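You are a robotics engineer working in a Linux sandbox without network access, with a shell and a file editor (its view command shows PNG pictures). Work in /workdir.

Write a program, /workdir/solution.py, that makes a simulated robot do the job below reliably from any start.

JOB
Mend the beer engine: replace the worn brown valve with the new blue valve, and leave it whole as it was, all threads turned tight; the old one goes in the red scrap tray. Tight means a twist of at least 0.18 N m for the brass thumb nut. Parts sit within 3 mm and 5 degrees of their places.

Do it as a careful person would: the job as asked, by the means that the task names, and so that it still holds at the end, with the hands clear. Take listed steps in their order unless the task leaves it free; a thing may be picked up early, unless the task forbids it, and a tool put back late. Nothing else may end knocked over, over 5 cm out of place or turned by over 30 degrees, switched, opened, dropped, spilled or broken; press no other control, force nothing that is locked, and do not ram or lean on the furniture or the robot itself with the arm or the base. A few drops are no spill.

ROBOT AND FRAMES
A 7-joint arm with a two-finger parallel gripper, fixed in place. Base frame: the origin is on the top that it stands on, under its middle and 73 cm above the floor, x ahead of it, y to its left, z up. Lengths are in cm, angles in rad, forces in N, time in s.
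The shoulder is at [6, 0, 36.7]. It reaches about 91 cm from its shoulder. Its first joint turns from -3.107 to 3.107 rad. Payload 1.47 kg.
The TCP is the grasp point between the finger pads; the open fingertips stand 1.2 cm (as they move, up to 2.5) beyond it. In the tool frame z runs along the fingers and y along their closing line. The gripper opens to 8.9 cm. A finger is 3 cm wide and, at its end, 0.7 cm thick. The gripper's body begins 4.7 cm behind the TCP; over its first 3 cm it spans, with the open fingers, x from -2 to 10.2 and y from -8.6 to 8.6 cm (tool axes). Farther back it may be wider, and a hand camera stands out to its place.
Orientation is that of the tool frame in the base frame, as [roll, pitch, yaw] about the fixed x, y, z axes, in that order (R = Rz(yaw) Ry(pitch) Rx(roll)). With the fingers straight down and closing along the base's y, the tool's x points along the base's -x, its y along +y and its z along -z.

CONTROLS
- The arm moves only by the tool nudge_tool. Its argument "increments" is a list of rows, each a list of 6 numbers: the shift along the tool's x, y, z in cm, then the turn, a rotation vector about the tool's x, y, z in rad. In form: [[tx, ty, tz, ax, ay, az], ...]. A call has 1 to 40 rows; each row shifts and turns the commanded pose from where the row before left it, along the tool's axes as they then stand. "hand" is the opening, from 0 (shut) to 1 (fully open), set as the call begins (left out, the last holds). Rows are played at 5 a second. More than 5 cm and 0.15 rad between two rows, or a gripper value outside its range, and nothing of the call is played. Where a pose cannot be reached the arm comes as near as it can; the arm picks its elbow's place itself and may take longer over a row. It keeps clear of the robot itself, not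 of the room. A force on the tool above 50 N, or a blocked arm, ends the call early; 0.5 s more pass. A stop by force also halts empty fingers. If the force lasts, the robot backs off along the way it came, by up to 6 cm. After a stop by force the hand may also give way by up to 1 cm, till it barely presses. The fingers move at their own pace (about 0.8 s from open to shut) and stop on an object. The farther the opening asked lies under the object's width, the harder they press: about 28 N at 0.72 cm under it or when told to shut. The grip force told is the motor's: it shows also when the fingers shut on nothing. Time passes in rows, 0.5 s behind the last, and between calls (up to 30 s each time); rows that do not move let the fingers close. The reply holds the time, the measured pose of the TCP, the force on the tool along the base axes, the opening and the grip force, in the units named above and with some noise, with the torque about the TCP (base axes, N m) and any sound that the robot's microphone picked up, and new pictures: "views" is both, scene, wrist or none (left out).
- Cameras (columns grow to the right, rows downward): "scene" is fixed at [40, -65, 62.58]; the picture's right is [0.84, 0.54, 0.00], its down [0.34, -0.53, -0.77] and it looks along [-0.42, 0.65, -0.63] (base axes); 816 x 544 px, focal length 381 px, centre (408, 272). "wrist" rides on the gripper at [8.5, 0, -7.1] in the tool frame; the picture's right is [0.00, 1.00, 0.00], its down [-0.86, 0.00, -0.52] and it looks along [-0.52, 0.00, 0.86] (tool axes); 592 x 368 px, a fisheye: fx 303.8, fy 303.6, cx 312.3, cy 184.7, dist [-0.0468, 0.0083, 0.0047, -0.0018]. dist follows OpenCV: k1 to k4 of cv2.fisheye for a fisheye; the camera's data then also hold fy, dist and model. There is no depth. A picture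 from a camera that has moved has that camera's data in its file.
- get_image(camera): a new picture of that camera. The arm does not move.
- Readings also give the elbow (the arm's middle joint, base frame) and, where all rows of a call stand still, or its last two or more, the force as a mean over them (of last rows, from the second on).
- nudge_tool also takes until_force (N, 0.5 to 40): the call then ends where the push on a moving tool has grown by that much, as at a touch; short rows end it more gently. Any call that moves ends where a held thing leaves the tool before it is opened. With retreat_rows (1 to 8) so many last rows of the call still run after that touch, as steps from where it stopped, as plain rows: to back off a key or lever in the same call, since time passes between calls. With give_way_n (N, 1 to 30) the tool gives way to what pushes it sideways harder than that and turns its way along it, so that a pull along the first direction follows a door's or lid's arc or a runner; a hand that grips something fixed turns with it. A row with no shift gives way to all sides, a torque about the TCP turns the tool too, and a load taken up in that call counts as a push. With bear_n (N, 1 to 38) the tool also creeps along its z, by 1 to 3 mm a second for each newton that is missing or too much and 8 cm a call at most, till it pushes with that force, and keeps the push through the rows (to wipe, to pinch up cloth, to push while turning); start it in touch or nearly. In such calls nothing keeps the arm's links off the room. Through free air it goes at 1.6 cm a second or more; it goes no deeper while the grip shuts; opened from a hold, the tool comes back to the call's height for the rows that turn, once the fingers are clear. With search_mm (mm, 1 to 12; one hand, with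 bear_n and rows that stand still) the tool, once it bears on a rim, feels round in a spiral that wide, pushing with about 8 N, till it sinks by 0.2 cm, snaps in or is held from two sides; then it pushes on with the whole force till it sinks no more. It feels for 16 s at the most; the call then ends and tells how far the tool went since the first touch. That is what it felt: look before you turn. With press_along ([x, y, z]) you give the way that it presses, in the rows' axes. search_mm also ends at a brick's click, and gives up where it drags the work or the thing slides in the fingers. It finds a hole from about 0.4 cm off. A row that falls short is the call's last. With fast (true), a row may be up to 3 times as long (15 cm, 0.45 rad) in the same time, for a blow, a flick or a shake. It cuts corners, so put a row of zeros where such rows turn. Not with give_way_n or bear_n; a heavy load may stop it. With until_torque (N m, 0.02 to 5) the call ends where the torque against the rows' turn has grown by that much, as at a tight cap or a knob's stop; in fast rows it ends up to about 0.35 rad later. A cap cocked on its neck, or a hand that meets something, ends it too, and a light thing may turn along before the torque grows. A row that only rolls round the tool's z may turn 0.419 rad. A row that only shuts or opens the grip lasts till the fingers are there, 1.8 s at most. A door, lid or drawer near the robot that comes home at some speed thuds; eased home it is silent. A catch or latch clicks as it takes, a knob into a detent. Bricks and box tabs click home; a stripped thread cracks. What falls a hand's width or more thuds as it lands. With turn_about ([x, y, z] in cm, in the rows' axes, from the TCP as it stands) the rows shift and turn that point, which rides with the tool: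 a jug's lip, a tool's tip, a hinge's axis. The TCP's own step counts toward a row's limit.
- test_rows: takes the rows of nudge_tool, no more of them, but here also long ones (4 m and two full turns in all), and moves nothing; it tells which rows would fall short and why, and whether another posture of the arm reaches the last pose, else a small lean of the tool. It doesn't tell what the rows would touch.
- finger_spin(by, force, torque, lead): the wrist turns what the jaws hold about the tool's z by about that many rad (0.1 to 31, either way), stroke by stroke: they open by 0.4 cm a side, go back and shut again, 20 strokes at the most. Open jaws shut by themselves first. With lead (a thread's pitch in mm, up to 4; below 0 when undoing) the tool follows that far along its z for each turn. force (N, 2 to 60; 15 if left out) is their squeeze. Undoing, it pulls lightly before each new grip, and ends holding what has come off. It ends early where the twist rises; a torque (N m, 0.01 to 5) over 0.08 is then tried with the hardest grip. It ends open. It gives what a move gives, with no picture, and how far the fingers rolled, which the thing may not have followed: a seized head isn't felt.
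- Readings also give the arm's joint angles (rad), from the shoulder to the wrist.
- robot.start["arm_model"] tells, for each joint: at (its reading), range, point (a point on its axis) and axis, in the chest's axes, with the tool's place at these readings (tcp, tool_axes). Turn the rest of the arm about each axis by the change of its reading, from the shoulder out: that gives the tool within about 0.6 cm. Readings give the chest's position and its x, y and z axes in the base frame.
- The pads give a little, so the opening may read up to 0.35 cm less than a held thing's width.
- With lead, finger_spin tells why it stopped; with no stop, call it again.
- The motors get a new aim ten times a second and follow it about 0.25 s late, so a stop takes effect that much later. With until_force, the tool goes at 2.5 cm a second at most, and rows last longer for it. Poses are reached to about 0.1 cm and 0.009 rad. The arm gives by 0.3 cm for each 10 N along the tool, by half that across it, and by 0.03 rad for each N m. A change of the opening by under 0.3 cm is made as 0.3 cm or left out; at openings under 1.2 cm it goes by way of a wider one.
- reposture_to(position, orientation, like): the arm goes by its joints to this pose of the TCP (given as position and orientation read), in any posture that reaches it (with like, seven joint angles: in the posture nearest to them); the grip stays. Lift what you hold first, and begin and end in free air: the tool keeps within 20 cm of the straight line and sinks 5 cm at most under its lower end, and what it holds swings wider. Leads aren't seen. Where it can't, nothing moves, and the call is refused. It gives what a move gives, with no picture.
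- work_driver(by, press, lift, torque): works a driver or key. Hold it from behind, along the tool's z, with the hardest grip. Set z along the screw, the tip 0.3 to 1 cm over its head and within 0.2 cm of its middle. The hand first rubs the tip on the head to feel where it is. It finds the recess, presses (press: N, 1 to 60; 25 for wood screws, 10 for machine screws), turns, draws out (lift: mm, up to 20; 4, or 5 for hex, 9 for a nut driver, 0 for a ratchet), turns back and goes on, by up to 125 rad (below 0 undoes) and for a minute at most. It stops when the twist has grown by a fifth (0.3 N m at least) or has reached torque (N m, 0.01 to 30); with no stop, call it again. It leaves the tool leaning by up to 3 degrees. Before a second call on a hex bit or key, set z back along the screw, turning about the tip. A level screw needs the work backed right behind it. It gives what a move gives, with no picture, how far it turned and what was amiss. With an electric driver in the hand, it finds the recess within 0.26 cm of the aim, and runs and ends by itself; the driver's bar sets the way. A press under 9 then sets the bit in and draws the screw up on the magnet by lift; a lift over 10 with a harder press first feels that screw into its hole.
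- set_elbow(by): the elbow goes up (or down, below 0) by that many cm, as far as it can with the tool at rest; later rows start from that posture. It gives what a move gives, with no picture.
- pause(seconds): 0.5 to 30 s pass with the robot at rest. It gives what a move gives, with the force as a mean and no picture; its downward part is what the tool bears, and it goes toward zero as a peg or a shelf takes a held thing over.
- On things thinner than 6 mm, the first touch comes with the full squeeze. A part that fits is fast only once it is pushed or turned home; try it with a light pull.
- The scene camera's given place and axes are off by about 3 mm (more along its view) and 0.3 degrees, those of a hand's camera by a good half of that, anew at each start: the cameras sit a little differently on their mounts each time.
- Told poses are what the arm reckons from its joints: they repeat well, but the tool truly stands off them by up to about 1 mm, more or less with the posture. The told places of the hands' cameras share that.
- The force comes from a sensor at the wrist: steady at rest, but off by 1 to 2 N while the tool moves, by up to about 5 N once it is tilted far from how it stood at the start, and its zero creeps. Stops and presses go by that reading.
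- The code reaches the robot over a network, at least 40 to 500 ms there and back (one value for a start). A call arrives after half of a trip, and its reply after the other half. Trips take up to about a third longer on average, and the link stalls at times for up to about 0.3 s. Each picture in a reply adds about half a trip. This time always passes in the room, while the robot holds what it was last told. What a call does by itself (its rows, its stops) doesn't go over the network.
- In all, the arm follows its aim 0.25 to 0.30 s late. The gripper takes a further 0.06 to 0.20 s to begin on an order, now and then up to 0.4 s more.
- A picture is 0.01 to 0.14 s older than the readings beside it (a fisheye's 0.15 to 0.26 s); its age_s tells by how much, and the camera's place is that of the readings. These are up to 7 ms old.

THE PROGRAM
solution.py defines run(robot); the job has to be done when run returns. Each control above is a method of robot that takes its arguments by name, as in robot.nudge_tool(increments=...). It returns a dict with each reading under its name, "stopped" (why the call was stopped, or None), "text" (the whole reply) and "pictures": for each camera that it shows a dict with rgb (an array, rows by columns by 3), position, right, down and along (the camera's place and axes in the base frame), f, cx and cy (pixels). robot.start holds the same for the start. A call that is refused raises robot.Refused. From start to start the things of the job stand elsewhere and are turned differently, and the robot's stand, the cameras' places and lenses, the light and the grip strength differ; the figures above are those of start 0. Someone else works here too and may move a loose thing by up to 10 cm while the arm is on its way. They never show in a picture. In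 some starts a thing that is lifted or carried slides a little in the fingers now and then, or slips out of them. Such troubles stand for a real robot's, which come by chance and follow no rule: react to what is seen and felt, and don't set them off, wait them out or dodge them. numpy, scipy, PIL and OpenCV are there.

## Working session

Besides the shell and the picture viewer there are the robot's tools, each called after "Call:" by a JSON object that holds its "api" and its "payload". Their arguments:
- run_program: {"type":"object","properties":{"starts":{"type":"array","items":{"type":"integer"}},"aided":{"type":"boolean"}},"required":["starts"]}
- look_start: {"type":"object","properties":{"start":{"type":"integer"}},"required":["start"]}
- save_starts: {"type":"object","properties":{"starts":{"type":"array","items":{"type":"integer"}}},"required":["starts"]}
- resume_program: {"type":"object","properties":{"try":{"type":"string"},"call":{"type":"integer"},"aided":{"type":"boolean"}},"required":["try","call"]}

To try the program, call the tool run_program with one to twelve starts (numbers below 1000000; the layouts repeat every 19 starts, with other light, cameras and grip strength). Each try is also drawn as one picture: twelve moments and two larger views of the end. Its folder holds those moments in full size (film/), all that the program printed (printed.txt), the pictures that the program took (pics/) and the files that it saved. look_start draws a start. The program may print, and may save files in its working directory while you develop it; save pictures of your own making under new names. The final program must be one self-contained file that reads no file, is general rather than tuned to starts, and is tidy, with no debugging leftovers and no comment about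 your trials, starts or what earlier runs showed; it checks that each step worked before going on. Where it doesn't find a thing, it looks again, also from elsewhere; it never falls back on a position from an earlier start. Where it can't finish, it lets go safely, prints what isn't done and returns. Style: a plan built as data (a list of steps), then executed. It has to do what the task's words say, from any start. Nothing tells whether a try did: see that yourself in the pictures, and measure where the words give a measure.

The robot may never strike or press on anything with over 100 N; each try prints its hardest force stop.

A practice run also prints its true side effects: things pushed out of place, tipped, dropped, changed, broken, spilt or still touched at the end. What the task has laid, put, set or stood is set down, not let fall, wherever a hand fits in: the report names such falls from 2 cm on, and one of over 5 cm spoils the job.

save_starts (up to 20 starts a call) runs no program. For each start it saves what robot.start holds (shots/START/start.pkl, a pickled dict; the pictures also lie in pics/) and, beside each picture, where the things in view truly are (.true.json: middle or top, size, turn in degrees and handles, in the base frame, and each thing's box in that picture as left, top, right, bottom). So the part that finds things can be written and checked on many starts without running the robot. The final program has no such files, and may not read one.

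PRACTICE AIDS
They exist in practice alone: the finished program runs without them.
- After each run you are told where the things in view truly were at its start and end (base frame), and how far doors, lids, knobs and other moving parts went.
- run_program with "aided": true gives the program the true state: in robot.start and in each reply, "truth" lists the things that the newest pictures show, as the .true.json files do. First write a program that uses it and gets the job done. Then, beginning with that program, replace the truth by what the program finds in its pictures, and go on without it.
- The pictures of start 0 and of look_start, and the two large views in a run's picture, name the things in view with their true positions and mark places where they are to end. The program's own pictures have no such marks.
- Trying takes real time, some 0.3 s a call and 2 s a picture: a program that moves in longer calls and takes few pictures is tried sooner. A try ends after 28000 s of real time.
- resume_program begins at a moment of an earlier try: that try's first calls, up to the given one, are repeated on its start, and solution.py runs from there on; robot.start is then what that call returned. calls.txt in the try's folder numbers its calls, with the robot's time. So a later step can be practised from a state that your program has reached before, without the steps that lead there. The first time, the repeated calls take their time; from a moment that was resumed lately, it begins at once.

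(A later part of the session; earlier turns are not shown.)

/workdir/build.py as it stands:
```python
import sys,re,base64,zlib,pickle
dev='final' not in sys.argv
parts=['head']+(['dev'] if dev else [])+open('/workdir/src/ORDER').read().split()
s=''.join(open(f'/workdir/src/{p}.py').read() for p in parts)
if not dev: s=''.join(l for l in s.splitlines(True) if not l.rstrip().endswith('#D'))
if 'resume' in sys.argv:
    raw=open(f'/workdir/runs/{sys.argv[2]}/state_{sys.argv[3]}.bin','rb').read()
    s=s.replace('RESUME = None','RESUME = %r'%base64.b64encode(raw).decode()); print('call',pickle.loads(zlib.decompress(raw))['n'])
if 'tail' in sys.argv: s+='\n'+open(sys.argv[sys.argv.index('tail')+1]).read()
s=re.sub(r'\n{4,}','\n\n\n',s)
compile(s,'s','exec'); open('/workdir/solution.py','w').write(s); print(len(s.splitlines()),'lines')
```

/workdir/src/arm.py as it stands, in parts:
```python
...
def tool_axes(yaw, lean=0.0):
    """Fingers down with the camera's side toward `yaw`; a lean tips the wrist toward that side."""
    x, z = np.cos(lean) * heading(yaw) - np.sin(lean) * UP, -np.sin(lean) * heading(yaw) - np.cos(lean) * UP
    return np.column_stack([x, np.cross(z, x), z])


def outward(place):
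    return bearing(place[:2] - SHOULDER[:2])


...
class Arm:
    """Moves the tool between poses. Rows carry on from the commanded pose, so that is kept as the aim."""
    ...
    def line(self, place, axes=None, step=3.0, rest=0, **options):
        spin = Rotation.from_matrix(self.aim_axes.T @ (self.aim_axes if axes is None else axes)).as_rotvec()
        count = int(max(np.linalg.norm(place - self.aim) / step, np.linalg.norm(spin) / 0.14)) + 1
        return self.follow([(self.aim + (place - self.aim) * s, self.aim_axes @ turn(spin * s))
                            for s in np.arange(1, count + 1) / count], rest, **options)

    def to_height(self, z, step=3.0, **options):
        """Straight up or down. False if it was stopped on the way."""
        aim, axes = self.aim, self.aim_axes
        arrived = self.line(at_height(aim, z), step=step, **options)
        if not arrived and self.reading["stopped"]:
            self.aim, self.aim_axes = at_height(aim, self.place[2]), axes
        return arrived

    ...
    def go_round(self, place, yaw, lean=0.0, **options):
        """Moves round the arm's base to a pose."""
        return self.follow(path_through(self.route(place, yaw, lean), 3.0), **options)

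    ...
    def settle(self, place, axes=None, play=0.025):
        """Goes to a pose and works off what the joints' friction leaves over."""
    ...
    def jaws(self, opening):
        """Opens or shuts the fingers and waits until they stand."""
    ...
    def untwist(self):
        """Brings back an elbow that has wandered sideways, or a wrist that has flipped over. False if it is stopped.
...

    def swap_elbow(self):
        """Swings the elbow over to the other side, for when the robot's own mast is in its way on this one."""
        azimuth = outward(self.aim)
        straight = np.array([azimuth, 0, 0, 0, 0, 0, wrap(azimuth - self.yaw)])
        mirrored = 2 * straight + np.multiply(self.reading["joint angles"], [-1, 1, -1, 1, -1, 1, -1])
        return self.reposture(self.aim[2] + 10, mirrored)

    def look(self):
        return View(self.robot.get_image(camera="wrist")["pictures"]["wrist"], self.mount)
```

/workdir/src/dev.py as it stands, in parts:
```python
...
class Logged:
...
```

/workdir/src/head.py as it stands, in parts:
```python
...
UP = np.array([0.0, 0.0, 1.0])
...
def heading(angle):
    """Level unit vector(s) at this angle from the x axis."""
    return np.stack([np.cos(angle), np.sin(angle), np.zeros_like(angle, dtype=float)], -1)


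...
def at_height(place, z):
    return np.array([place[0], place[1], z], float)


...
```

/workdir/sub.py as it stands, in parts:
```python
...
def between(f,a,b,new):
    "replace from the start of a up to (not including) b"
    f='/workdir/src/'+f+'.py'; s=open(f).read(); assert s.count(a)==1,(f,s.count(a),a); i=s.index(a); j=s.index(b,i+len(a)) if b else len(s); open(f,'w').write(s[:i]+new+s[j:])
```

```bash
cd /workdir && sed -n 420,780p src/job.py
```

```text
        cost, yaw, lean = min(grips)
        note('grip', thing.name, cost, wrap(yaw - outward(thing.pose)), lean)  #D
        thing.pose = poses[grips.index(min(grips))]
        return (yaw, lean) if cost < np.inf else None

    def choose_any_grip(self, thing):
        """(run-up, place, axes, kind) of the best grip in reach that is unlike those that have failed, or None."""
        shunned, grips = list(thing.failed), any_grips(thing.kind, thing.pose, self.obstacles(thing))
        for _, place, axes, kind in sorted(grips, key=lambda grip: grip[0]):
            if any(np.linalg.norm(place - grip[0]) < 1.5 and np.abs(axes - grip[1]).max() < 0.2 for grip in shunned):
                continue
            run_up = place + axes[:, 2] * max(18 - place[2], 5) / axes[2, 2]
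            if self.arm.can_reach(run_up, place, axes):
                note('any', thing.name, _, 'w', kind.width, 'down', axes[2], self.bench.local(place), len(shunned))  #D
                return run_up, place, axes, kind
            shunned.append((place, axes))
            if len(shunned) > 40:
                break
        return None

    @staticmethod
    def hand_at(kind, pose, yaw, lean=0.0):
        return grip_place(kind, pose, yaw, lean), tool_axes(yaw, lean), hand_blocks(kind.opening)

    def choose_parking(self, thing, lean, off=None):
        """A pose on the bench for the held part. Those still in the engine get places too, the bulkiest first."""
        parts = [self.things[name] for name in STACK]
        later = [part for part in parts if part.pose is not None and self.at_home(part) and not self.rebuilding]
        valve, tray = self.things["new valve"], self.things["tray"]
        fixed = np.concatenate([self.bench.fixtures, placed(shape(TRAY), tray.pose)])
        hands = [self.hand_at(kind, pose_at(self.frame, kind.home), self.engine_yaw(kind))
                 for kind in (BARREL, OLD_VALVE)]
        if valve.pose is not None and self.on_bench(valve):
            for pose in (valve.pose, pose_at(tray.pose, TRAY_FLOOR)):
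                grip = self.best_grip(NEW_VALVE, pose, fixed, self.frame[3] + YAWS, LEANS, room=0.4)[1:]
                hands.append(self.hand_at(NEW_VALVE, pose, *grip))
        if off is not None:
            hands.append((at_height(off, 0), tool_axes(0.0), [(-8.0, 8.0, 8.0, 0.0)]))
        everyone = sorted(later + [thing], key=lambda part: -part.kind.bulk)
        lane = [self.hand_at(BARREL, pose_at(placed(np.array([0, y, 0]), self.frame), 5.5), self.frame[3])
                for y in (-7, 7) if later]
        for queue, room, ways in ((everyone, 0.8, lane), (everyone, 0.8, []), (everyone, 0.4, []), ([thing], 0.4, [])):
            planned = {}
            for part in queue:
                earlier = STACK[:STACK.index(part.name)] if part in later else ()
                shapes = {name: placed(shape(self.things[name].kind), pose) for name, pose in planned.items()}
                there = [self.obstacles(part, *(self.things[name] for name in earlier))]
                there += [points for name, points in shapes.items() if name in earlier]
                after = [self.hand_at(self.things[name].kind, pose, pose[3]) for name, pose in planned.items()
                         if name not in earlier]
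                pose = self.free_pose(part.kind, np.concatenate(there), np.concatenate(there + list(shapes.values())),
                                      hands + ways + after, lean * (part is thing), room)
                if pose is None:
                    break
                if part is thing:
                    note('park', thing.name, self.bench.local(pose[:3]), wrap(pose[3] - self.frame[3]), len(planned), room)  #D
                    return pose
                planned[part.name] = pose
        raise Trouble(f"there is no room on the bench for the {thing.name}")

    def handy_places(self, kind, taken, reaches=(28, 56)):
        """(cost, place) on bare bench, cheapest first: near the engine, in easy reach, with room, far from the edge."""
        places = placed(lattice([0, 0], 42, 0.7).reshape(-1, 3), self.frame)
        reach = np.linalg.norm(places - SHOULDER, axis=1)
        spare = np.minimum(self.bench.room_at(places), KDTree(taken[:, :2]).query(places[:, :2])[0] - 0.4) - kind.radius
        costs = (0.2 * np.linalg.norm(places - self.frame[:3], axis=1) + 0.7 * np.maximum(reaches[0] - reach, 0)
                 + np.maximum(reach - reaches[1], 0) + 1.5 * np.maximum(3.0 - spare, 0)
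                 + 0.06 * kind.size * np.maximum(16 - self.bench.edge_from(places), 0))
        usable = np.flatnonzero((spare > 0.8) & (reach > 24) & (reach < 66))
        return [(costs[k], places[k]) for k in usable[np.argsort(costs[usable])]]

    def gap_round(self, kind, pose, taken):
        """The room that a part would have all round; none if it would not be on bare bench."""
        own = placed(shape(kind), pose)
        x, y, _ = ((own - pose[:3]) @ tool_axes(pose[3])).T
        gap = clearance(taken, at_height(pose, 0), tool_axes(pose[3]), [(x.min(), x.max(), np.abs(y).max(), 9.0)])
        return gap * (self.bench.room_at(own).min() > 0.8)

    def can_put(self, pose, lean, points, room):
        """Whether the hand gets to where it puts the held part down."""
        axes = tool_axes(self.hold.yaw_for(pose), lean)
        place = self.tool_for(pose, pose[2], axes)
        gap = clearance(points, place, axes, hand_blocks(self.hold.kind.opening)) if within_reach(place, axes) else 0.0
        return gap > room and self.arm.can_lean(place, axes)

    def free_pose(self, kind, there, taken, hands, lean, room):
        """The handiest pose on bare bench with the part off `taken` and out of `hands`, and its grip off `there`."""
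        least, best = np.inf, None
        for place_cost, place in self.handy_places(kind, taken, (28 + 8 * abs(lean), 56)):
            if place_cost + 1.0 >= least:
                break
            for turned in sorted(YAWS[::3], key=abs):
                pose = pose_at(place, 0, self.frame[3] + turned)
                gap = self.gap_round(kind, pose, taken) if place_cost + 2 * abs(turned) < least else 0
                cost = place_cost + self.best_grip(kind, pose, there, [pose[3]], room=room)[0] if gap else np.inf
                if cost >= least:
                    continue
                gap = min(gap, *(clearance(placed(shape(kind), pose), *hand) for hand in hands))
                cost += 2 * max(2.5 - gap, 0)
                if gap > room + 0.4 and cost < least and (not lean or self.can_put(pose, lean, there, 1.2 * room)):
                    least, best = cost, pose
        return best

    def choose_laying(self, lean):
        """A pose on the bench for the held part with the tool at a lean, from which a usual grip gets on with it."""
        kind, points = self.hold.thing.kind, self.obstacles()
        places = self.handy_places(kind, points, (34, 54))[::4]
        for room, (_, place), yaw in product((1.0, 0.5), places, self.frame[3] + np.array(sorted(YAWS[::3], key=abs))):
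            pose = resting(kind, place, tool_axes(yaw, lean) @ self.hold.axes)
            limit = 200 * max(np.hypot(*pose[4:]), 1.0)
            if (self.gap_round(kind, pose, points) > 1.5 * room and self.can_put(pose, lean, points, room)
                    and self.usual_grip(kind, pose, points, room, limit)[0] < limit):
                note('lay', self.bench.local(pose[:3]), pose[3:], room)  #D
                return pose
        raise Trouble(f"there is no room on the bench to turn the {self.hold.thing.name} over")

    def choose_tray_spot(self):
        """Where in the tray the hand can set a valve down, and with what lean."""
        tray, points, best = self.things["tray"].pose, self.obstacles(), (np.inf, None, 0.0)
        yaws, leans = tray[3] + np.arange(8) * np.pi / 4, [lean for lean in LEANS if abs(lean) < SLIGHT_LEAN]
        for offset in sorted(lattice([0, 0], 3, 1.0).reshape(-1, 3), key=np.linalg.norm):
            pose, off_middle = pose_at(placed(offset, tray), TRAY_FLOOR), np.linalg.norm(offset)
            limit = best[0] - off_middle
            cost, yaw, lean = self.best_grip(OLD_VALVE, pose, points, yaws, leans, 0.4, limit)
            if cost < limit:
                best = (cost + off_middle, pose_at(pose, TRAY_FLOOR, yaw), lean)
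        if best[1] is None:
            raise Trouble("the hand cannot get into the tray")
        return best[1:]

    # ---- taking hold and letting go

    def close_in(self, thing, yaw, lean):
        """Brings the open fingers round a thing. False if it is not there any more."""
        arm, kind = self.arm, thing.kind
        axes = tool_axes(yaw, lean)
        top = placed(shape(kind), thing.pose)[:, 2].max()
        if self.at_home(thing) and kind in (PLATE, NUT):
            top = max(top, PISTON.home + PISTON.height - 1.0)
        self.travel(at_height(grip_place(kind, thing.pose, yaw, lean), top + 4.0), yaw, lean, kind.opening)
        for z, half in ((top + 4.0, 1.5), (None, 0.5)):
            place = grip_place(kind, thing.pose, yaw, lean)
            place = place if z is None else at_height(place, z)
            over = arm.line(at_height(place, arm.aim[2]), axes)
            if not (over and self.sink(place[2]) and arm.settle(place, axes, 0.05)):
                return False
            if thing.pose[4:].any():
                continue
            pose = confirm(arm.look(), kind, thing.pose, half, SEEN if z and self.on_bench(thing) else GONE)
            if pose is None:
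                return False
            note('at', thing.name, truth(thing.name, pose))  #D
            if z or apart(pose, thing.pose) > 0.25:
                thing.pose = pose
                if kind.slab:
                    yaw = pose[3] + np.pi * round((yaw - pose[3]) / np.pi)
                    axes = tool_axes(yaw, lean)
        return arm.settle(grip_place(kind, thing.pose, yaw, lean), axes)

    def reach_for(self, thing):
        for attempt in range(6):
            grip = self.choose_grip(thing)
            if grip is None or (attempt == 3 and not self.at_home(thing)):
                self.pull_clear(thing)
            elif self.close_in(thing, *grip):
                return
            else:
                self.rise(19.0)
                if attempt or not self.at_home(thing):
                    self.search(thing)
        raise Trouble(f"the fingers cannot get round the {thing.name}")

    def pull_clear(self, thing):
        """Takes a part that is hemmed in from whatever slant is open, and lays it down where there is room."""
        arm, grip = self.arm, self.choose_any_grip(thing)
        if grip is None:
            return self.make_room(thing)
        run_up, place, axes, kind = grip
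        self.travel(run_up, bearing(axes[:, 0]), opening=kind.opening)
        near = place - 4 * axes[:, 2]
        there = (arm.line(run_up, axes) and arm.line(near, axes, 1.0, until_force=6) and arm.settle(near, axes, 0.05)
                 and (arm.line(place, axes, 0.3, until_force=6) or np.linalg.norm(arm.place - place) < 0.4))
        if not (there and self.grip(kind)):
            note('missed', there, arm.width, arm.place - place, truth(thing.name, middle(kind, thing.pose)))  #D
            thing.failed += ((place, axes),)
            arm.jaws(kind.opening)
            arm.line(run_up, axes, 1.5)
            return self.search(thing)
        foot = (thing.pose[:3] - arm.place) @ arm.axes
        self.hold = Hold(thing, kind, foot, arm.axes.T @ axes_of(thing.pose), arm.lean)
        thing.pose, thing.last = None, thing.pose
        blocks, level = hand_blocks(arm.width) + [self.hold.block], tool_axes(arm.yaw, arm.lean)
        out = next((point for point in np.linspace(place, run_up, 12)[1:]
                    if headroom(self.obstacles(), point, level, blocks, 0.5) < point[2]), run_up)
        self.expect(arm.line(out, axes, 0.5, until_force=10), f"the {thing.name} is caught")
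        self.rise(out[2])
        self.park()

    def make_room(self, thing):
        """Moves the nearest parked part away from one that the fingers cannot get at."""
        centre = middle(thing.kind, thing.pose)
        parked = [part for part in map(self.things.get, STACK) if part.pose is not None and self.on_bench(part)]
        for part in sorted(parked, key=lambda each: apart(each.pose, centre) - each.kind.bulk):
            if part is not thing and apart(part.pose, centre) - part.kind.bulk < 8 and self.choose_grip(part):
                note('room', thing.name, 'by moving', part.name)  #D
                self.pick_up(part)
                return self.park(off=centre)
        raise Trouble(f"there is no room to grip the {thing.name}")

    def gripping(self, kind):
        return abs(self.arm.width - kind.width) < 0.3 and self.arm.reading["grasp_force"] > 5

    def grip(self, kind):
        """Shuts the fingers on a thing that is between them."""
        self.arm.jaws(kind.squeeze)
        return self.gripping(kind)

    def register(self, thing):
        """Notes how a thing that has just been gripped lies in the hand."""
        arm = self.arm
        foot = (thing.pose[:3] - arm.place) @ arm.axes * [1, 0, 1]
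        tip = tip_toward(thing.pose, arm.yaw)
        upright = round(arm.lean - tip, 2)
        self.hold = Hold(thing, thing.kind, foot, tool_axes(0.0, upright).T, upright, tip)
        thing.pose, thing.last = None, thing.pose
        if abs(tip) < 0.25:
            self.hold.seen = self.foot_seen(0.3)[0]
        note('hold', thing.name, foot, self.hold.lean, 'seen', self.hold.seen, 'w', arm.width, truth_in_hand(thing.name))  #D

    def pick_up(self, thing):
        for attempt in range(3):
            self.reach_for(thing)
            if self.grip(thing.kind):
                self.register(thing)
                return self.draw_out()
            self.arm.jaws(thing.kind.opening)
            if attempt or not self.at_home(thing):
                self.search(thing)
        raise Trouble(f"the {thing.name} cannot be gripped")

    def draw_out(self):
        """Lifts a held part that is in its seat straight out of it, stopping if it catches."""
        thing, kind = self.hold.thing, self.hold.thing.kind
        for _ in range(3):
            pose = self.held_pose()
            if self.at_home(thing, pose) and pose[2] < kind.free - 0.2:
                drawn = self.arm.to_height(kind.free + self.hold.foot[2], 0.5, until_force=40 if kind in VALVES else 10)
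                self.expect(drawn, f"the {thing.name} is caught")
                self.arm.follow([], 1)
                self.track_hold()

    def held_pose(self):
        arm, hold = self.arm, self.hold
        return pose_of(arm.place + arm.axes @ hold.foot, arm.axes @ hold.axes)

    def foot_seen(self, play):
        """Where the picture shows the held thing's foot, in the tool's axes, and its likeness."""
        arm, kind = self.arm, self.hold.thing.kind
        view, pose = arm.look(), self.held_pose()
        shifts = np.arange(-play, 0.3, 0.04)[:, None] * axes_of(pose)[:, 2]
        pose[:3] += shifts[likeness(view, kind, pose, shifts).argmax()]
        pose = refine([view], kind, pose, [0.1, 0.1, 0.2, 0, 0, 0])
        return (pose[:3] - arm.place) @ arm.axes, float(likeness(view, kind, pose)[0])

    def check_hold(self):
        """A slide in the fingers eases the grip only for a moment; if it stays slack, the thing has gone."""
        if self.hold and not self.gripping(self.hold.kind):
            self.arm.follow([], 3)
            thing = self.hold.thing
            if not self.gripping(self.hold.kind):
                thing.last, self.hold = self.held_pose(), None
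                self.jolted |= apart(thing.last, self.frame) < 12
                raise Trouble(f"the {thing.name} slipped out of the fingers")

    def track_hold(self):
        """Looks whether the held thing has slid in the fingers, and allows for it."""
        self.check_hold()
        hold = self.hold
        if hold.seen is None:
            return
        seen, score = self.foot_seen(3.0)
        slid = seen - hold.seen
        note('track', hold.thing.name, 'slid', slid, score, truth_in_hand(hold.thing.name))  #D
        if score > GONE and np.linalg.norm(slid) > 0.1:
            hold.foot, hold.seen = hold.foot + slid * [abs(slid[0]) > 0.08, 0, 1], seen

    def tool_for(self, place, z, axes):
        """Where the TCP is when the held thing's foot is at a place and height."""
        return at_height(place, z) - axes @ self.hold.foot

    def let_go(self, pose):
        thing = self.hold.thing
        self.arm.jaws(self.hold.kind.opening)
        self.hold, thing.pose = None, pose
        self.rise(max(placed(shape(thing.kind), pose)[:, 2].max() + 4.0, self.arm.aim[2] + 1.0))

    def set_down(self, pose, lean):
        """Puts the held thing on the level surface at a pose. If it meets that too soon twice, it sits askew."""
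        arm, hold, yaw = self.arm, self.hold, self.hold.yaw_for(pose)
        thing, axes = hold.thing, tool_axes(yaw, lean)
        over = self.tool_for(pose, pose[2] + 2.0, axes)
        free = self.carry(over, yaw, lean) and self.sink(over[2])
        arm.follow([], 1)
        self.track_hold()
        level = self.tool_for(pose, pose[2], axes)[2]
        free = free and self.sink(level + 0.5) and arm.to_height(level - 1.2, 0.12, until_force=2.5)
        self.check_hold()
        if self.held_pose()[2] > pose[2] + 0.7:
            self.track_hold()
        foot = self.held_pose()
        note('down', thing.name, foot, free, arm.force, truth(thing.name, middle(thing.kind, foot)))  #D
        if free or foot[2] > pose[2] + (3.0 if hold.balked else 0.7) or apart(foot, pose) > 2.0:
            hold.balked = True
            self.bench.mark(pose)
            raise Trouble(f"the {thing.name} does not come to rest where it should")
        self.let_go(np.r_[foot[:2], pose[2], foot[3], pose[4:]])
        if hold.balked or hold.tip is None or abs(hold.tip) > 0.15:
            self.search(thing)

    def park(self, off=None):
        """Stands the held part on the bench, well off any place given; or lays it there, if it won't turn that far."""
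        hold = self.hold
        lean, tip = (hold.lean, None) if hold.tip is None else way_down(hold.kind, hold.lean, hold.tip)
        self.set_down(self.choose_parking(hold.thing, lean, off) if tip == 0 else self.choose_laying(lean), lean)

    # ---- taking apart

    def unscrew(self, name):
        arm, nut = self.arm, self.things[name]
        if not self.at_home(nut):
            return
        self.reach_for(nut)
        if nut.pose[2] == NUT.home:
            self.homes[name] = nut.pose[:2].copy()
        for stroke in range(14):
            arm.jaws(EASED)
            arm.roll(arm.swing_to(-STROKE), rest=2)
            if not self.grip(NUT):
                raise Trouble(f"the {name} cannot be gripped")
            if stroke == 0:
                arm.roll(0.6, step=0.1)
            lift = PITCH * STROKE / np.pi
            arm.roll(arm.swing_to(STROKE), lift)
            nut.pose[2] += lift
            note('stroke', stroke, arm.twist, arm.place, arm.width, truth(name, nut.pose))  #D
            if nut.pose[2] > NUT_RESTS - 0.05 and not self.thread_holds(nut):
                self.draw_out()
                return self.park()
        raise Trouble(f"the {name} does not come off")

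    def thread_holds(self, nut):
        """Pulls lightly at the gripped nut. If it comes along, it is in the hand from then on."""
        arm, aim, z = self.arm, self.arm.aim[2], self.arm.place[2]
        holds = not arm.to_height(aim + 0.5, 0.06, rest=2, until_force=5)
        note('tug', holds, arm.place[2] - z, arm.force)  #D
        if holds:
            arm.to_height(aim)
        else:
            nut.pose[2] = min(nut.pose[2], NUT_RESTS + 0.06) + arm.place[2] - z
            self.register(nut)
        return holds
```

```bash
cd /workdir && sed -n 780,1120p src/job.py
```

```text
        return holds

    def remove(self, name):
        if self.at_home(self.things[name]):
            self.pick_up(self.things[name])
            self.park()

    def scrap(self, name):
        valve, tray = self.things[name], self.things["tray"]
        self.seek(tray, tray.pose, 14)
        if self.scrapped(valve):
            return
        self.fetch(valve)
        self.set_down(*self.choose_tray_spot())
        self.seek(tray, tray.pose, 14)
        if not self.scrapped(valve):
            valve.pose, valve.last = None, valve.pose
            raise Trouble(f"the {name} is not in the tray")

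    # ---- putting together

    def fetch(self, thing):
        """Picks a part up with the tool upright, moving it to where that can be done first."""
        self.rebuilding = True
        for _ in range(3):
            self.pick_up(thing)
            if abs(self.hold.lean) < 0.05:
                return
            self.park()
        raise Trouble(f"the {thing.name} cannot be taken upright")

    def bring_over(self, place, z, yaw):
        axes = tool_axes(yaw)
        self.expect(self.carry(self.tool_for(place, z + 1.5, axes), yaw), "the arm cannot get over the engine")
        self.arm.settle(self.arm.aim, axes, 0.06)
        self.track_hold()

    def enter(self, place, rim, through, yaw, force):
        """Lowers the held part from over `rim` until its foot is under `through`, trying all round where it catches."""
        arm, axes = self.arm, tool_axes(yaw)
        for probe in PROBES:
            above = self.tool_for(at_height(place, 0) + probe, rim + 0.25, axes)
            if arm.aim[2] > above[2] + 0.5:
                arm.line(at_height(above, arm.aim[2]))
                self.sink(above[2])
            arm.to_height(above[2])
            arm.settle(above, axes)
            miss = self.held_pose()[:2] - place[:2]  #D
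            arm.to_height(self.tool_for(place, through - 0.25, axes)[2], 0.1, until_force=force)
            touched = arm.reading["stopped"]
            self.check_hold()
            note('enter', self.hold.thing.name, probe[:2], miss, self.held_pose(), arm.force, arm.reading['stopped'] is not None, truth(self.hold.thing.name, self.held_pose()))  #D
            if self.held_pose()[2] >= through:
                self.track_hold()
            foot = self.held_pose()[2]
            if foot < through:
                return
            if not touched:
                note('swap', arm.reading['joint angles'])  #D
                self.expect(arm.swap_elbow(), "the hand meets something on its way")
            elif foot < rim - 0.7:
                rim = foot + 0.1
        raise Trouble(f"the {self.hold.thing.name} does not go in")

    def seat(self, force):
        """Lowers the entered part until it stands, and checks that it is home."""
        arm, kind = self.arm, self.hold.thing.kind
        for _ in range(3):
            home = arm.place[2] - self.held_pose()[2] + kind.home
            if arm.aim[2] < home + 0.5 or arm.to_height(home + 0.4, 0.5, until_force=force):
                arm.to_height(home - 0.1 - 0.04 * force, 0.1, until_force=force)
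            self.check_hold()
            note('seat', self.held_pose(), arm.force, truth(self.hold.thing.name, self.held_pose()))  #D
            if abs(self.held_pose()[2] - kind.home) > 0.15:
                self.track_hold()
            if self.held_pose()[2] < kind.home + 0.2:
                return
            force = min(2 * force, 35)
        raise Trouble(f"the {self.hold.thing.name} does not go home")

    def release_in_engine(self):
        self.arm.to_height(self.arm.place[2] + 0.02)
        self.let_go(pose_at(self.held_pose(), self.hold.thing.kind.home, self.frame[3]))

    def inspect(self, thing):
        """Looks whether a part that was let go sits in the middle of the engine."""
        self.arm.follow([], 2)
        pose, score = locate(self.arm.look(), thing.kind, thing.pose, 0.6)
        note('seated', thing.name, pose - self.frame, score, truth(thing.name, pose))  #D
        if score > SEEN and apart(pose, self.frame) > 0.3:
            raise Trouble(f"the {thing.name} does not sit right")
        if score > SEEN:
            thing.pose = pose

    def build_on(self, name, fit):
        """The pose of a part that should be in its seat by now; if it has been knocked out, it is fitted again."""
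        thing = self.things[name]
        if self.at_home(thing):
            view, seated = self.view_from(at_height(self.frame, 0), self.frame[3]), thing.pose
            if confirm(view, thing.kind, seated, 0.4, GONE) is None:
                self.search(thing)
                thing.pose = seated if self.at_home(thing) else thing.pose
        if not self.at_home(thing):
            self.put_in_order()
            fit(name)
        return thing.pose

    def fit_valve(self, name):
        arm, valve, yaw = self.arm, self.things[name], self.engine_yaw(NEW_VALVE)
        if self.at_home(valve):
            self.search(valve)
        if self.at_home(valve):
            self.travel(at_height(self.frame, 9.0), yaw)
            self.expect(self.sink(9.0), "the fingers cannot get to the valve")
            valve.pose = pose_at(self.frame, NEW_VALVE.home)
        else:
            self.fetch(valve)
            self.bring_over(self.frame, 2.9, yaw)
            self.enter(self.frame, 2.9, 2.7, yaw, 6)
            arm.to_height(arm.aim[2] - 2.2, 0.1, until_force=22)
            self.check_hold()
            note('pushed', self.held_pose(), arm.force, arm.reading['stopped'] is not None, truth(name, self.held_pose()))  #D
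            self.release_in_engine()
        self.press_home(valve)
        self.inspect(valve)
        self.jolted = False

    def press_home(self, valve):
        """Presses on the valve with the shut fingers, then feels how high it stands."""
        arm, top = self.arm, NEW_VALVE.home + NEW_VALVE.height + fingertips(0.0)
        arm.jaws(0.0)
        for force in (34, 40, 40):
            arm.to_height(top - 2.0, 0.1, until_force=force)
            arm.to_height(arm.place[2] + 0.7, rest=1)
            arm.to_height(top - 0.6, 0.05, until_force=3)
            proud = arm.place[2] - top
            note('pressed', force, proud, arm.force, truth(valve.name, valve.pose))  #D
            self.rise(top + 1.5)
            if abs(proud) < 0.2:
                return arm.jaws(NEW_VALVE.opening)
        raise Trouble(f"the {valve.name} does not go home")

    def fit_barrel(self, name):
        if self.jolted and not self.at_home(self.things[name]):
            self.fit_valve("new valve")
        self.fetch(self.things[name])
        self.bring_over(self.frame, 4.4, self.frame[3])
        self.enter(self.frame, 2.9, 2.42, self.frame[3], 6)
        self.seat(4)
        self.release_in_engine()
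        self.inspect(self.things[name])

    def fit_piston(self, name):
        barrel = self.build_on("barrel", self.fit_barrel)
        self.fetch(self.things[name])
        self.bring_over(barrel, PLATE.home, self.frame[3])
        self.enter(barrel, PLATE.home, PLATE.home - 2.4, self.frame[3], 3)
        self.seat(5)
        self.release_in_engine()
        self.inspect(self.things[name])

    def fit_plate(self, name):
        piston, top = self.build_on("piston", self.fit_piston), PISTON.home + PISTON.height
        self.fetch(self.things[name])
        self.bring_over(piston, top, self.frame[3])
        self.enter(piston, top, top - 0.8, self.frame[3], 4)
        self.enter(self.frame, ROD_TOP, PLATE.home + 0.6, self.frame[3], 4)
        self.seat(6)
        self.release_in_engine()
        self.inspect(self.things[name])

    def put_on(self, nut):
        """Slips a nut over its rod and lets go just above the thread, which pulls it true with a jerk."""
        rod = self.home_of(nut)
        self.fetch(nut)
        self.bring_over(rod, ROD_TOP, self.frame[3])
        self.enter(rod, ROD_TOP, NUT_RESTS + 0.5, self.frame[3], 4)
        self.let_go(pose_at(rod, NUT_RESTS))

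    def run_on(self, name):
        """Turns a nut down its rod to just short of the plate, which it would tilt on its own."""
        arm, nut = self.arm, self.things[name]
        if not self.at_home(nut) or nut.pose[2] > NUT_RESTS:
            self.put_on(nut)
        self.straddle(nut)
        for stroke in range(24):
            self.regrip(nut)
            angle = arm.swing_to(-STROKE)
            arm.roll(angle, angle * PITCH / (2 * np.pi), 0.3, until_torque=0.12)
            nut.pose[2] += (angle - arm.swing_to(-STROKE)) * PITCH / (2 * np.pi)
            note('on', stroke, angle - arm.swing_to(-STROKE), arm.force, arm.twist, arm.place, truth(name, nut.pose))  #D
            if arm.reading["stopped"] or nut.pose[2] < NUT.home + 0.05:
                break
            if stroke == 2 and not self.thread_holds(nut):
                raise Trouble(f"the {name} does not take the thread")
        arm.jaws(NUT.opening)
        nut.pose[2] = NUT.home
        self.rise(NUT_TOP + 4.5)

    def straddle(self, nut):
        """Brings the open fingers round a nut that should be on its rod, which is then the axis to turn about."""
        self.reach_for(nut)
        if not self.at_home(nut):
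            raise Trouble(f"the {nut.name} is not on its rod")
        nut.pose[:2] = self.home_of(nut)

    def wind_back(self, nut):
        """Opens the fingers round a nut and turns them to where a stroke begins."""
        arm = self.arm
        arm.jaws(EASED)
        arm.roll(arm.swing_to(STROKE))
        arm.settle(grip_place(NUT, nut.pose, 0.0, 0.0), play=0.06)

    def regrip(self, nut):
        self.wind_back(nut)
        if not self.grip(NUT):
            raise Trouble(f"the {nut.name} cannot be gripped")

    def twist_at_rest(self):
        readings = []
        for _ in range(5):
            self.arm.follow([], 1)
            readings.append(self.arm.twist)
        return float(np.mean(readings))

    def tighten(self, name):
        """Turns a nut on in small steps until it has withstood the wanted twist in five of them."""
        arm, nut, twists = self.arm, self.things[name], [0.0] * 5
        self.straddle(nut)
        for _ in range(3):
            self.wind_back(nut)
            slack = self.twist_at_rest()
            arm.jaws(0.0)
            arm.roll(-1.5 * STROKE, step=0.08, until_torque=0.12)
            while arm.swing_to(-STROKE) < 0 and twists[-5] < TIGHT:
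                arm.roll(-0.04, rest=1)
                twists = sorted(twists + [arm.twist - slack])
                note('tight', arm.twist - slack, bearing(arm.axes[:, 0]), arm.width, truth(name, nut.pose))  #D
            if twists[-5] > TIGHT - 0.04:
                break
        arm.jaws(NUT.opening)
        self.rise(NUT_TOP + 4.5)
        note('firm', name, twists[-5], len(twists))  #D
        if twists[-5] < TIGHT - 0.07:
            raise Trouble(f"the {name} does not come tight")

    def withdraw(self):
        self.rise(28.0)

    # ---- mishaps

    def free_hand(self):
        """Puts down what is held, or lets go of what is gripped."""
        self.check_hold()
        if self.hold:
            self.draw_out()
            self.park()
        elif self.arm.reading["grasp_force"] > 5:
            self.arm.jaws(self.arm.width + 1.0)

    def put_in_order(self):
        """Frees the hand, finds what is lost, and stands on the bench whatever has fallen over or onto the engine."""
        self.free_hand()
        for thing in sorted(self.things.values(), key=lambda each: each.kind is not TRAY):
            if thing.pose is None and thing.kind is TRAY:
                self.seek(thing, thing.last, 25)
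            elif thing.pose is None:
                self.search(thing)
            for passes_left in range(5, -1, -1):
                if self.on_bench(thing) or self.at_home(thing) or self.scrapped(thing):
                    break
                if not passes_left:
                    raise Trouble(f"the {thing.name} cannot be stood up")
                self.pick_up(thing)
                self.park()

    def do(self, action, *names):
        """Carries out a step of the plan; after a mishap puts things in order and takes the step up again."""
        for tries_left in range(4, -1, -1):
            try:
                self.put_in_order()
                return getattr(self, action)(*names)
            except Trouble as trouble:
                note('TROUBLE', trouble)  #D
                if not tries_left:
                    raise
                print(f"Trying again: {trouble}.")

    def lower_load(self):
        """Lets go of what is still held, on whatever lies under it."""
        if self.hold and not self.sink(-1.0) and self.arm.reading["stopped"]:
            self.let_go(self.held_pose())

    def give_up(self):
        for action in (self.free_hand, self.lower_load, self.withdraw):
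            with suppress(Trouble, self.robot.Refused):
                action()


PLAN = [
    ("find_engine",),
    ("measure_engine",),
    ("survey_bench",),
    ("unscrew", "near nut"),
    ("unscrew", "far nut"),
    ("remove", "top plate"),
    ("remove", "piston"),
    ("remove", "barrel"),
    ("scrap", "old valve"),
    ("fit_valve", "new valve"),
    ("fit_barrel", "barrel"),
    ("fit_piston", "piston"),
    ("fit_plate", "top plate"),
    ("run_on", "far nut"),
    ("run_on", "near nut"),
    ("tighten", "near nut"),
    ("tighten", "far nut"),
    ("tighten", "near nut"),
    ("withdraw",),
]


def run(robot):
    robot = Logged(robot)  #D
    job = Job(robot)
    first = load_state(job)  #D
    for index, step in enumerate(PLAN):
        if index < first: continue  #D
        save_state(job, index)  #D
        note('==', index, *step)  #D
        try:
            job.do(*step)
        except (Trouble, robot.Refused) as trouble:
            note('GIVE UP', trouble)  #D
            job.give_up()
            print(f"Stopped: {trouble}. Not done:", "; ".join(" ".join(step) for step in PLAN[index:]))
            return
    print("The beer engine is mended.")
```

```bash
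cd /workdir && ls runs | tail -8; cat runs/056*/printed.txt | head -40; cat src/parts.py
```

```text
053_start81
053_start83
053_start84
053_start86
053_start87
053_start94
054_start83
056_start62
over 1 [25.39, 5.71, 19.0] [0.24, -0.85, 0.07, 3.12, 0.07, 0.86, 0.24] False None
  entered [25.38, 5.71, 15.13] [0.04, -0.67, 0.42, 3.16, 0.43, 0.66, 0.03] False None
True
  swapped [25.36, 5.67, 24.82] [0.28, -0.99, -0.0, 3.0, 0.0, 1.13, 0.28] False None
  entered [25.42, 5.8, 15.27] [0.04, -0.68, 0.41, 3.16, 0.43, 0.67, 0.03] False None
True
  swapped [25.36, 5.69, 24.87] [0.28, -1.0, 0.01, 3.0, 0.01, 1.13, 0.28] False None
over -1 [25.4, 5.66, 18.95] [0.29, -0.85, -0.01, 3.13, -0.01, 0.86, 0.29] False None
  entered [25.37, 5.71, 14.88] [0.52, -0.66, -0.4, 3.16, -0.42, 0.64, 0.53] False None

# ---------------------------------------------------------------- the parts

@dataclass(frozen=True)
class Kind:
    """What a part is like. Heights count from its foot."""
    height: float
    radius: float               # of its footprint
    width: float = 0.0          # between the jaws
    grip: float = 0.0           # height of the TCP when it is held
    opening: float = 0.0        # of the jaws on the way to it
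    squeeze: float = 0.0        # opening asked for in holding it
    home: float = 0.0           # height of its foot in the engine
    free: float = 0.0           # height of its foot once it is clear of its seat
    body: tuple = ()            # the cylinders that it is made of: (radius, from z, to z)
    slab: tuple = ()            # a block that it is made of: (half length, half width, top)
    rings: tuple = ()           # round edges that show well when it stands: (x, radius, z)
    flanks: tuple = ()          # the cylinders' sides that show well then: (radius, from z, to z)
    more_rings: tuple = ()      # its other round edges
    rests: tuple = (0.0,)       # the tilts at which it can come to rest
    on_side: float = np.pi / 2  # its tilt when it is laid down
    clear: bool = False         # lying down, it shows only as a greenish patch
    paint: tuple = ()           # a coloured band on top: (colour, radius, z)

    @property
    def bulk(self):
        return self.slab[0] if self.slab else self.radius

    @property
    def size(self):
        return max(self.height, 2 * self.bulk)

    @property
    def whole(self):
        """The same with every edge in its outline, for making it out however it lies."""
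        return replace(self, rings=self.rings + self.more_rings, flanks=self.body, more_rings=())


NUT = Kind(height=1.5, radius=1.4, width=2.77, grip=2.68, opening=3.8, squeeze=2.45, home=11.4, free=13.3,
           body=((0.68, 0, 0.5), (1.38, 0.5, 1.5)), rings=((0, 1.36, 1.5), (0, 0.33, 1.5)),
           more_rings=((0, 1.36, 0.5), (0, 0.68, 0.5), (0, 0.68, 0), (0, 0.33, 0)),
           rests=(0.0, np.pi / 2, np.pi, 0.66), paint=("brass", 0.85, 1.5))
PLATE = Kind(height=2.4, radius=2.8, width=5.6, grip=2.4, opening=7.0, squeeze=5.0, home=10.2, free=15.1,
             body=((1.27, 1.2, 2.4),), slab=(6.0, 2.8, 1.2),
             rings=((0, 1.27, 2.4), (0, 0.67, 2.4), (0, 1.27, 1.2), (ROD_X, 0.38, 1.2), (-ROD_X, 0.38, 1.2)),
             more_rings=((0, 0.67, 0), (ROD_X, 0.38, 0), (-ROD_X, 0.38, 0)), rests=(0.0, np.pi / 2, np.pi))
PISTON = Kind(height=11.5, radius=2.35, width=1.2, grip=10.0, opening=3.2, squeeze=0.0, home=2.9, free=10.9,
              body=((2.35, 0, 2.6), (0.6, 2.6, 11.5)), rings=((0, 0.55, 11.5), (0, 2.35, 2.6)),
              flanks=((0.6, 4.0, 11.2),), more_rings=((0, 2.35, 0), (0, 2.35, 1.05), (0, 2.35, 1.55)),
              rests=(0.0, 0.25, 0.75, 1.76), on_side=1.76)
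BARREL = Kind(height=8.0, radius=2.8, width=5.6, grip=6.8, opening=7.2, squeeze=5.0, home=2.2, free=3.7,
              body=((2.8, 0, 8.0),), rings=((0, 2.8, 8.0), (0, 2.4, 8.0)), flanks=((2.8, 1.0, 7.5),),
              more_rings=((0, 2.8, 0), (0, 2.4, 0)), rests=(0.0, 0.3, np.pi / 2), clear=True)
NEW_VALVE = Kind(height=2.4, radius=1.2, width=2.36, grip=3.5, opening=3.6, squeeze=0.0, home=2.0, free=3.6,
                 body=((1.19, 0, 2.4),), rings=((0, 1.19, 2.4), (0, 0.74, 2.4)), flanks=((1.19, 0.9, 2.3),),
                 more_rings=((0, 1.19, 0), (0, 1.19, 0.33), (0, 1.19, 0.55)), rests=(0.0, np.pi / 2, np.pi),
                 paint=("blue", 0.96, 2.4))
OLD_VALVE = replace(NEW_VALVE, paint=("brown", 0.96, 2.4))
VALVES = (OLD_VALVE, NEW_VALVE)
TRAY = Kind(height=2.8, radius=5.0, slab=(6.0, 5.0, 2.8), paint=("red", 3.0, 1.5))
TRAY_FLOOR = 0.4


@dataclass(eq=False)
class Thing:
    """A loose thing. `pose` is None while it is in the hand or lost; `last` is where it was before that."""
    name: str
    kind: Kind
    pose: np.ndarray = None
    last: np.ndarray = None
    failed: tuple = ()          # grips that did not get hold of it: (place, axes)
```

```bash
cd /workdir && cat t33.py; python3 t33.py 8
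```

```text
import glob,json,numpy as np,sys
from PIL import Image
out=[]
for d in glob.glob('/workdir/shots/*'):
    s=int(d.split('/')[-1]); im=np.array(Image.open(d+'/pics/000_wrist.png').convert('RGB'))/255
    f=np.r_[im[300:360,110:170].reshape(-1,3),im[300:360,440:500].reshape(-1,3)]
    T=json.load(open(d+'/pics/000_wrist.true.json')); T=T if isinstance(T,list) else T.get('things',T)
    b=[t for t in T if 'barrel' in t['name']]
    w=im.max((0,1)); burnt=(im>0.96*np.maximum(w,.8)).all(-1); e=np.nan; mean=np.nan
    if b and b[0].get('box'):
        l,t,r,bo=[int(x) for x in b[0]['box']]; e=burnt[max(t,0):bo,max(l,0):r].mean(); mean=im[max(t,0):bo,max(l,0):r].mean()
    out.append((s,s%19,im[40:300,100:500].mean(),burnt.mean(),e,mean))
out.sort(key=lambda x:-x[2]); n=int(sys.argv[1])
for x in out[:n]+out[-n:]+[x for x in out if x[0] in (83,112)]: print('%d L%d mean %.2f burnt %.3f barrel burnt %.2f mean %.2f'%x)
print(len(out),'by barrel',[(x[0],round(x[4],2).item()) for x in sorted([x for x in out if x[4]==x[4]],key=lambda x:-x[4])[:14]], sum(x[4]==x[4] for x in out))
437 L0 mean 0.65 burnt 0.006 barrel burnt 0.01 mean 0.73
83 L7 mean 0.50 burnt 0.000 barrel burnt nan mean nan
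38 L0 mean 0.46 burnt 0.006 barrel burnt 0.00 mean 0.52
436 L18 mean 0.46 burnt 0.011 barrel burnt 0.00 mean 0.49
439 L2 mean 0.45 burnt 0.014 barrel burnt 0.00 mean 0.25
413 L14 mean 0.45 burnt 0.015 barrel burnt 0.00 mean 0.46
75 L18 mean 0.45 burnt 0.001 barrel burnt 0.00 mean 0.48
456 L0 mean 0.45 burnt 0.003 barrel burnt 0.00 mean 0.50
472 L16 mean 0.13 burnt 0.005 barrel burnt 0.00 mean 0.23
35 L16 mean 0.13 burnt 0.001 barrel burnt 0.00 mean 0.18
39 L1 mean 0.13 burnt 0.000 barrel burnt nan mean nan
30 L11 mean 0.13 burnt 0.009 barrel burnt 0.00 mean 0.15
112 L17 mean 0.12 burnt 0.000 barrel burnt 0.00 mean 0.18
28 L9 mean 0.12 burnt 0.001 barrel burnt 0.00 mean 0.13
49 L11 mean 0.12 burnt 0.000 barrel burnt 0.00 mean 0.12
51 L13 mean 0.10 burnt 0.000 barrel burnt 0.00 mean 0.12
83 L7 mean 0.50 burnt 0.000 barrel burnt nan mean nan
112 L17 mean 0.12 burnt 0.000 barrel burnt 0.00 mean 0.18
179 by barrel [(467, 0.08), (410, 0.07), (437, 0.01), (89, 0.0), (38, 0.0), (436, 0.0), (40, 0.0), (30, 0.0), (439, 0.0), (413, 0.0), (75, 0.0), (456, 0.0), (420, 0.0), (475, 0.0)] 161
```

```bash
cd /workdir && cat > e9.py <<'EOF'
from sub import *
between('arm', '    def swap_elbow(self):', '    def look(self):', '''    def swap_elbow(self):
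        """Backs off and comes in at a slant that swings the elbow to the other side, away from the robot's own mast."""
        over, side = self.aim + 4 * UP, np.sign(self.reading["joint angles"][2])
        away = over + 9 * heading(outward(over) - side) + 3 * UP
        return self.line(over) and self.line(away) and self.untwist() and self.line(over)

''')
EOF
cat sub.py; python3 e9.py; tail -12 src/arm.py
cat > exp/x301.py <<'EOF'
def run(robot):
    robot = Logged(robot); arm = Arm(robot)
    def show(tag): print(tag, np.round(arm.place, 2).tolist(), np.round(arm.reading['joint angles'], 2).tolist(), 'reach' in arm.reading['text'], arm.reading['stopped'])
    arm.jaws(4.2); arm.to_height(34)
    p = np.array([25.4, 5.7, 0]); yaw = 0.0
    arm.go_round(np.array([36, 5.7, 34.]), 0.0)
    for side in (1, 0.5, -1):
        arm.go_round(np.array([36, 5.7, 30.]), 0.0); arm.untwist()
        arm.go_round(np.array([32, 5.7 + 4 * side, 22]), yaw)
        arm.go_round(at_height(p, 19), yaw); show('over %s' % side)
        for k in range(3):
            arm.line(at_height(p, arm.aim[2])); arm.to_height(15.7, 1.0, until_force=4); arm.settle(at_height(p, 15.7), tool_axes(yaw))
            arm.to_height(14.88, 0.1, until_force=4); show('  entered')
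            if arm.place[2] < 15.0: break
            print(arm.swap_elbow()); show('  swapped')
        arm.to_height(30)
EOF
python3 build.py tail exp/x301.py
```

```text
def sub(f,a,b):
    f='/workdir/src/'+f+'.py'; s=open(f).read(); assert s.count(a)==1,(f,s.count(a),a); open(f,'w').write(s.replace(a,b))
def between(f,a,b,new):
    "replace from the start of a up to (not including) b"
    f='/workdir/src/'+f+'.py'; s=open(f).read(); assert s.count(a)==1,(f,s.count(a),a); i=s.index(a); j=s.index(b,i+len(a)) if b else len(s); open(f,'w').write(s[:i]+new+s[j:])
        z = min(self.aim[2] + np.interp(twist, [0.4, 1.0, 1.4], [0, 5, 16]), OVER_ALL)
        return self.reposture(z, [azimuth, joints[1], 0.0, joints[3], 0.0, abs(joints[5]), wrap(azimuth - self.yaw)])

    def swap_elbow(self):
        """Backs off and comes in at a slant that swings the elbow to the other side, away from the robot's own mast."""
        over, side = self.aim + 4 * UP, np.sign(self.reading["joint angles"][2])
        away = over + 9 * heading(outward(over) - side) + 3 * UP
        return self.line(over) and self.line(away) and self.untwist() and self.line(over)

    def look(self):
        return View(self.robot.get_image(camera="wrist")["pictures"]["wrist"], self.mount)

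2117 lines
```

Call:
{"api": "run_program", "payload": {"starts": [62], "aided": true}}

```text
start 62: the program ran to its end; ended at 139 s after 89 calls; force stops 0; side effects: none; picture: runs/061_start62/film.png
truly, at the start (base frame, cm): blue valve middle [50.7, -2.3, 1.2], turned -97.0 degrees; clear barrel middle [30.0, 5.7, 6.2], turned 0.0 degrees; piston middle [30.0, 5.7, 8.7], turned 0.0 degrees; top plate middle [30.0, 5.7, 11.4], turned 0.0 degrees; brass thumb nut middle [25.4, 5.7, 12.1], turned 0.0 degrees; brass thumb nut middle [34.6, 5.7, 12.1], turned 0.0 degrees; scrap tray top [55.3, 9.7, 0.4], turned -17.0 degrees; leaflet middle [35.2, 27.9, 13.3], turned 1.0 degrees
truly, at the end (base frame, cm): blue valve middle [50.7, -2.3, 1.2], turned -97.0 degrees; clear barrel middle [30.0, 5.7, 6.2], turned 0.0 degrees; piston middle [30.0, 5.7, 8.7], turned 0.0 degrees; top plate middle [30.0, 5.7, 11.4], turned 0.0 degrees; brass thumb nut middle [25.4, 5.7, 12.1], turned 0.0 degrees; brass thumb nut middle [34.6, 5.7, 12.1], turned 0.0 degrees; scrap tray top [55.3, 9.7, 0.4], turned -17.0 degrees; leaflet middle [35.2, 27.9, 13.3], turned 1.0 degrees; red scrap tray middle [55.3, 9.7, 1.4], turned -17.0 degrees
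over 1 [25.44, 5.65, 18.94] [0.24, -0.84, 0.07, 3.13, 0.07, 0.86, 0.23] False None
  entered [25.41, 5.72, 15.07] [0.04, -0.67, 0.41, 3.16, 0.42, 0.65, 0.03] False None
True
  swapped [25.36, 5.69, 19.01] [0.02, -0.88, 0.39, 3.11, 0.38, 0.91, 0.03] False None
  entered [25.4, 5.71, 14.88] [0.04, -0.66, 0.42, 3.16, 0.43, 0.64, 0.02] False None
over 0.5 [25.38, 5.72, 18.92] [0.24, -0.84, 0.06, 3.13, 0.06, 0.86, 0.24] False None
  entered [25.4, 5.68, 15.05] [0.04, -0.67, 0.41, 3.16, 0.42, 0.65, 0.03] False None
True
  swapped [25.43, 5.71, 18.99] [0.02, -0.88, 0.39, 3.11, 0.38, 0.9, 0.03] False None
  entered [25.44, 5.75, 15.21] [0.04, -0.68, 0.42, 3.16, 0.43, 0.66, 0.02] False None
True
  swapped [25.43, 5.71, 19.14] [0.03, -0.89, 0.37, 3.11, 0.36, 0.91, 0.04] False None
  entered [25.4, 5.7, 14.83] [0.05, -0.66, 0.41, 3.16, 0.42, 0.63, 0.03] False None
over -1 [25.37, 5.62, 18.95] [0.25, -0.85, 0.06, 3.13, 0.05, 0.86, 0.24] False None
  entered [25.41, 5.7, 15.28] [0.03, -0.69, 0.42, 3.16, 0.44, 0.67, 0.02] False None
True
  swapped [25.38, 5.71, 19.26] [0.02, -0.89, 0.38, 3.11, 0.37, 0.92, 0.04] False None
  entered [25.36, 5.74, 15.36] [0.04, -0.69, 0.42, 3.16, 0.42, 0.68, 0.04] False None
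True
  swapped [25.26, 5.77, 19.29] [0.04, -0.9, 0.37, 3.11, 0.35, 0.92, 0.06] False None
  entered [25.41, 5.74, 15.23] [0.04, -0.69, 0.42, 3.16, 0.44, 0.67, 0.02] False None
True
  swapped [25.4, 5.74, 19.19] [0.03, -0.89, 0.37, 3.11, 0.37, 0.92, 0.03] False None
```

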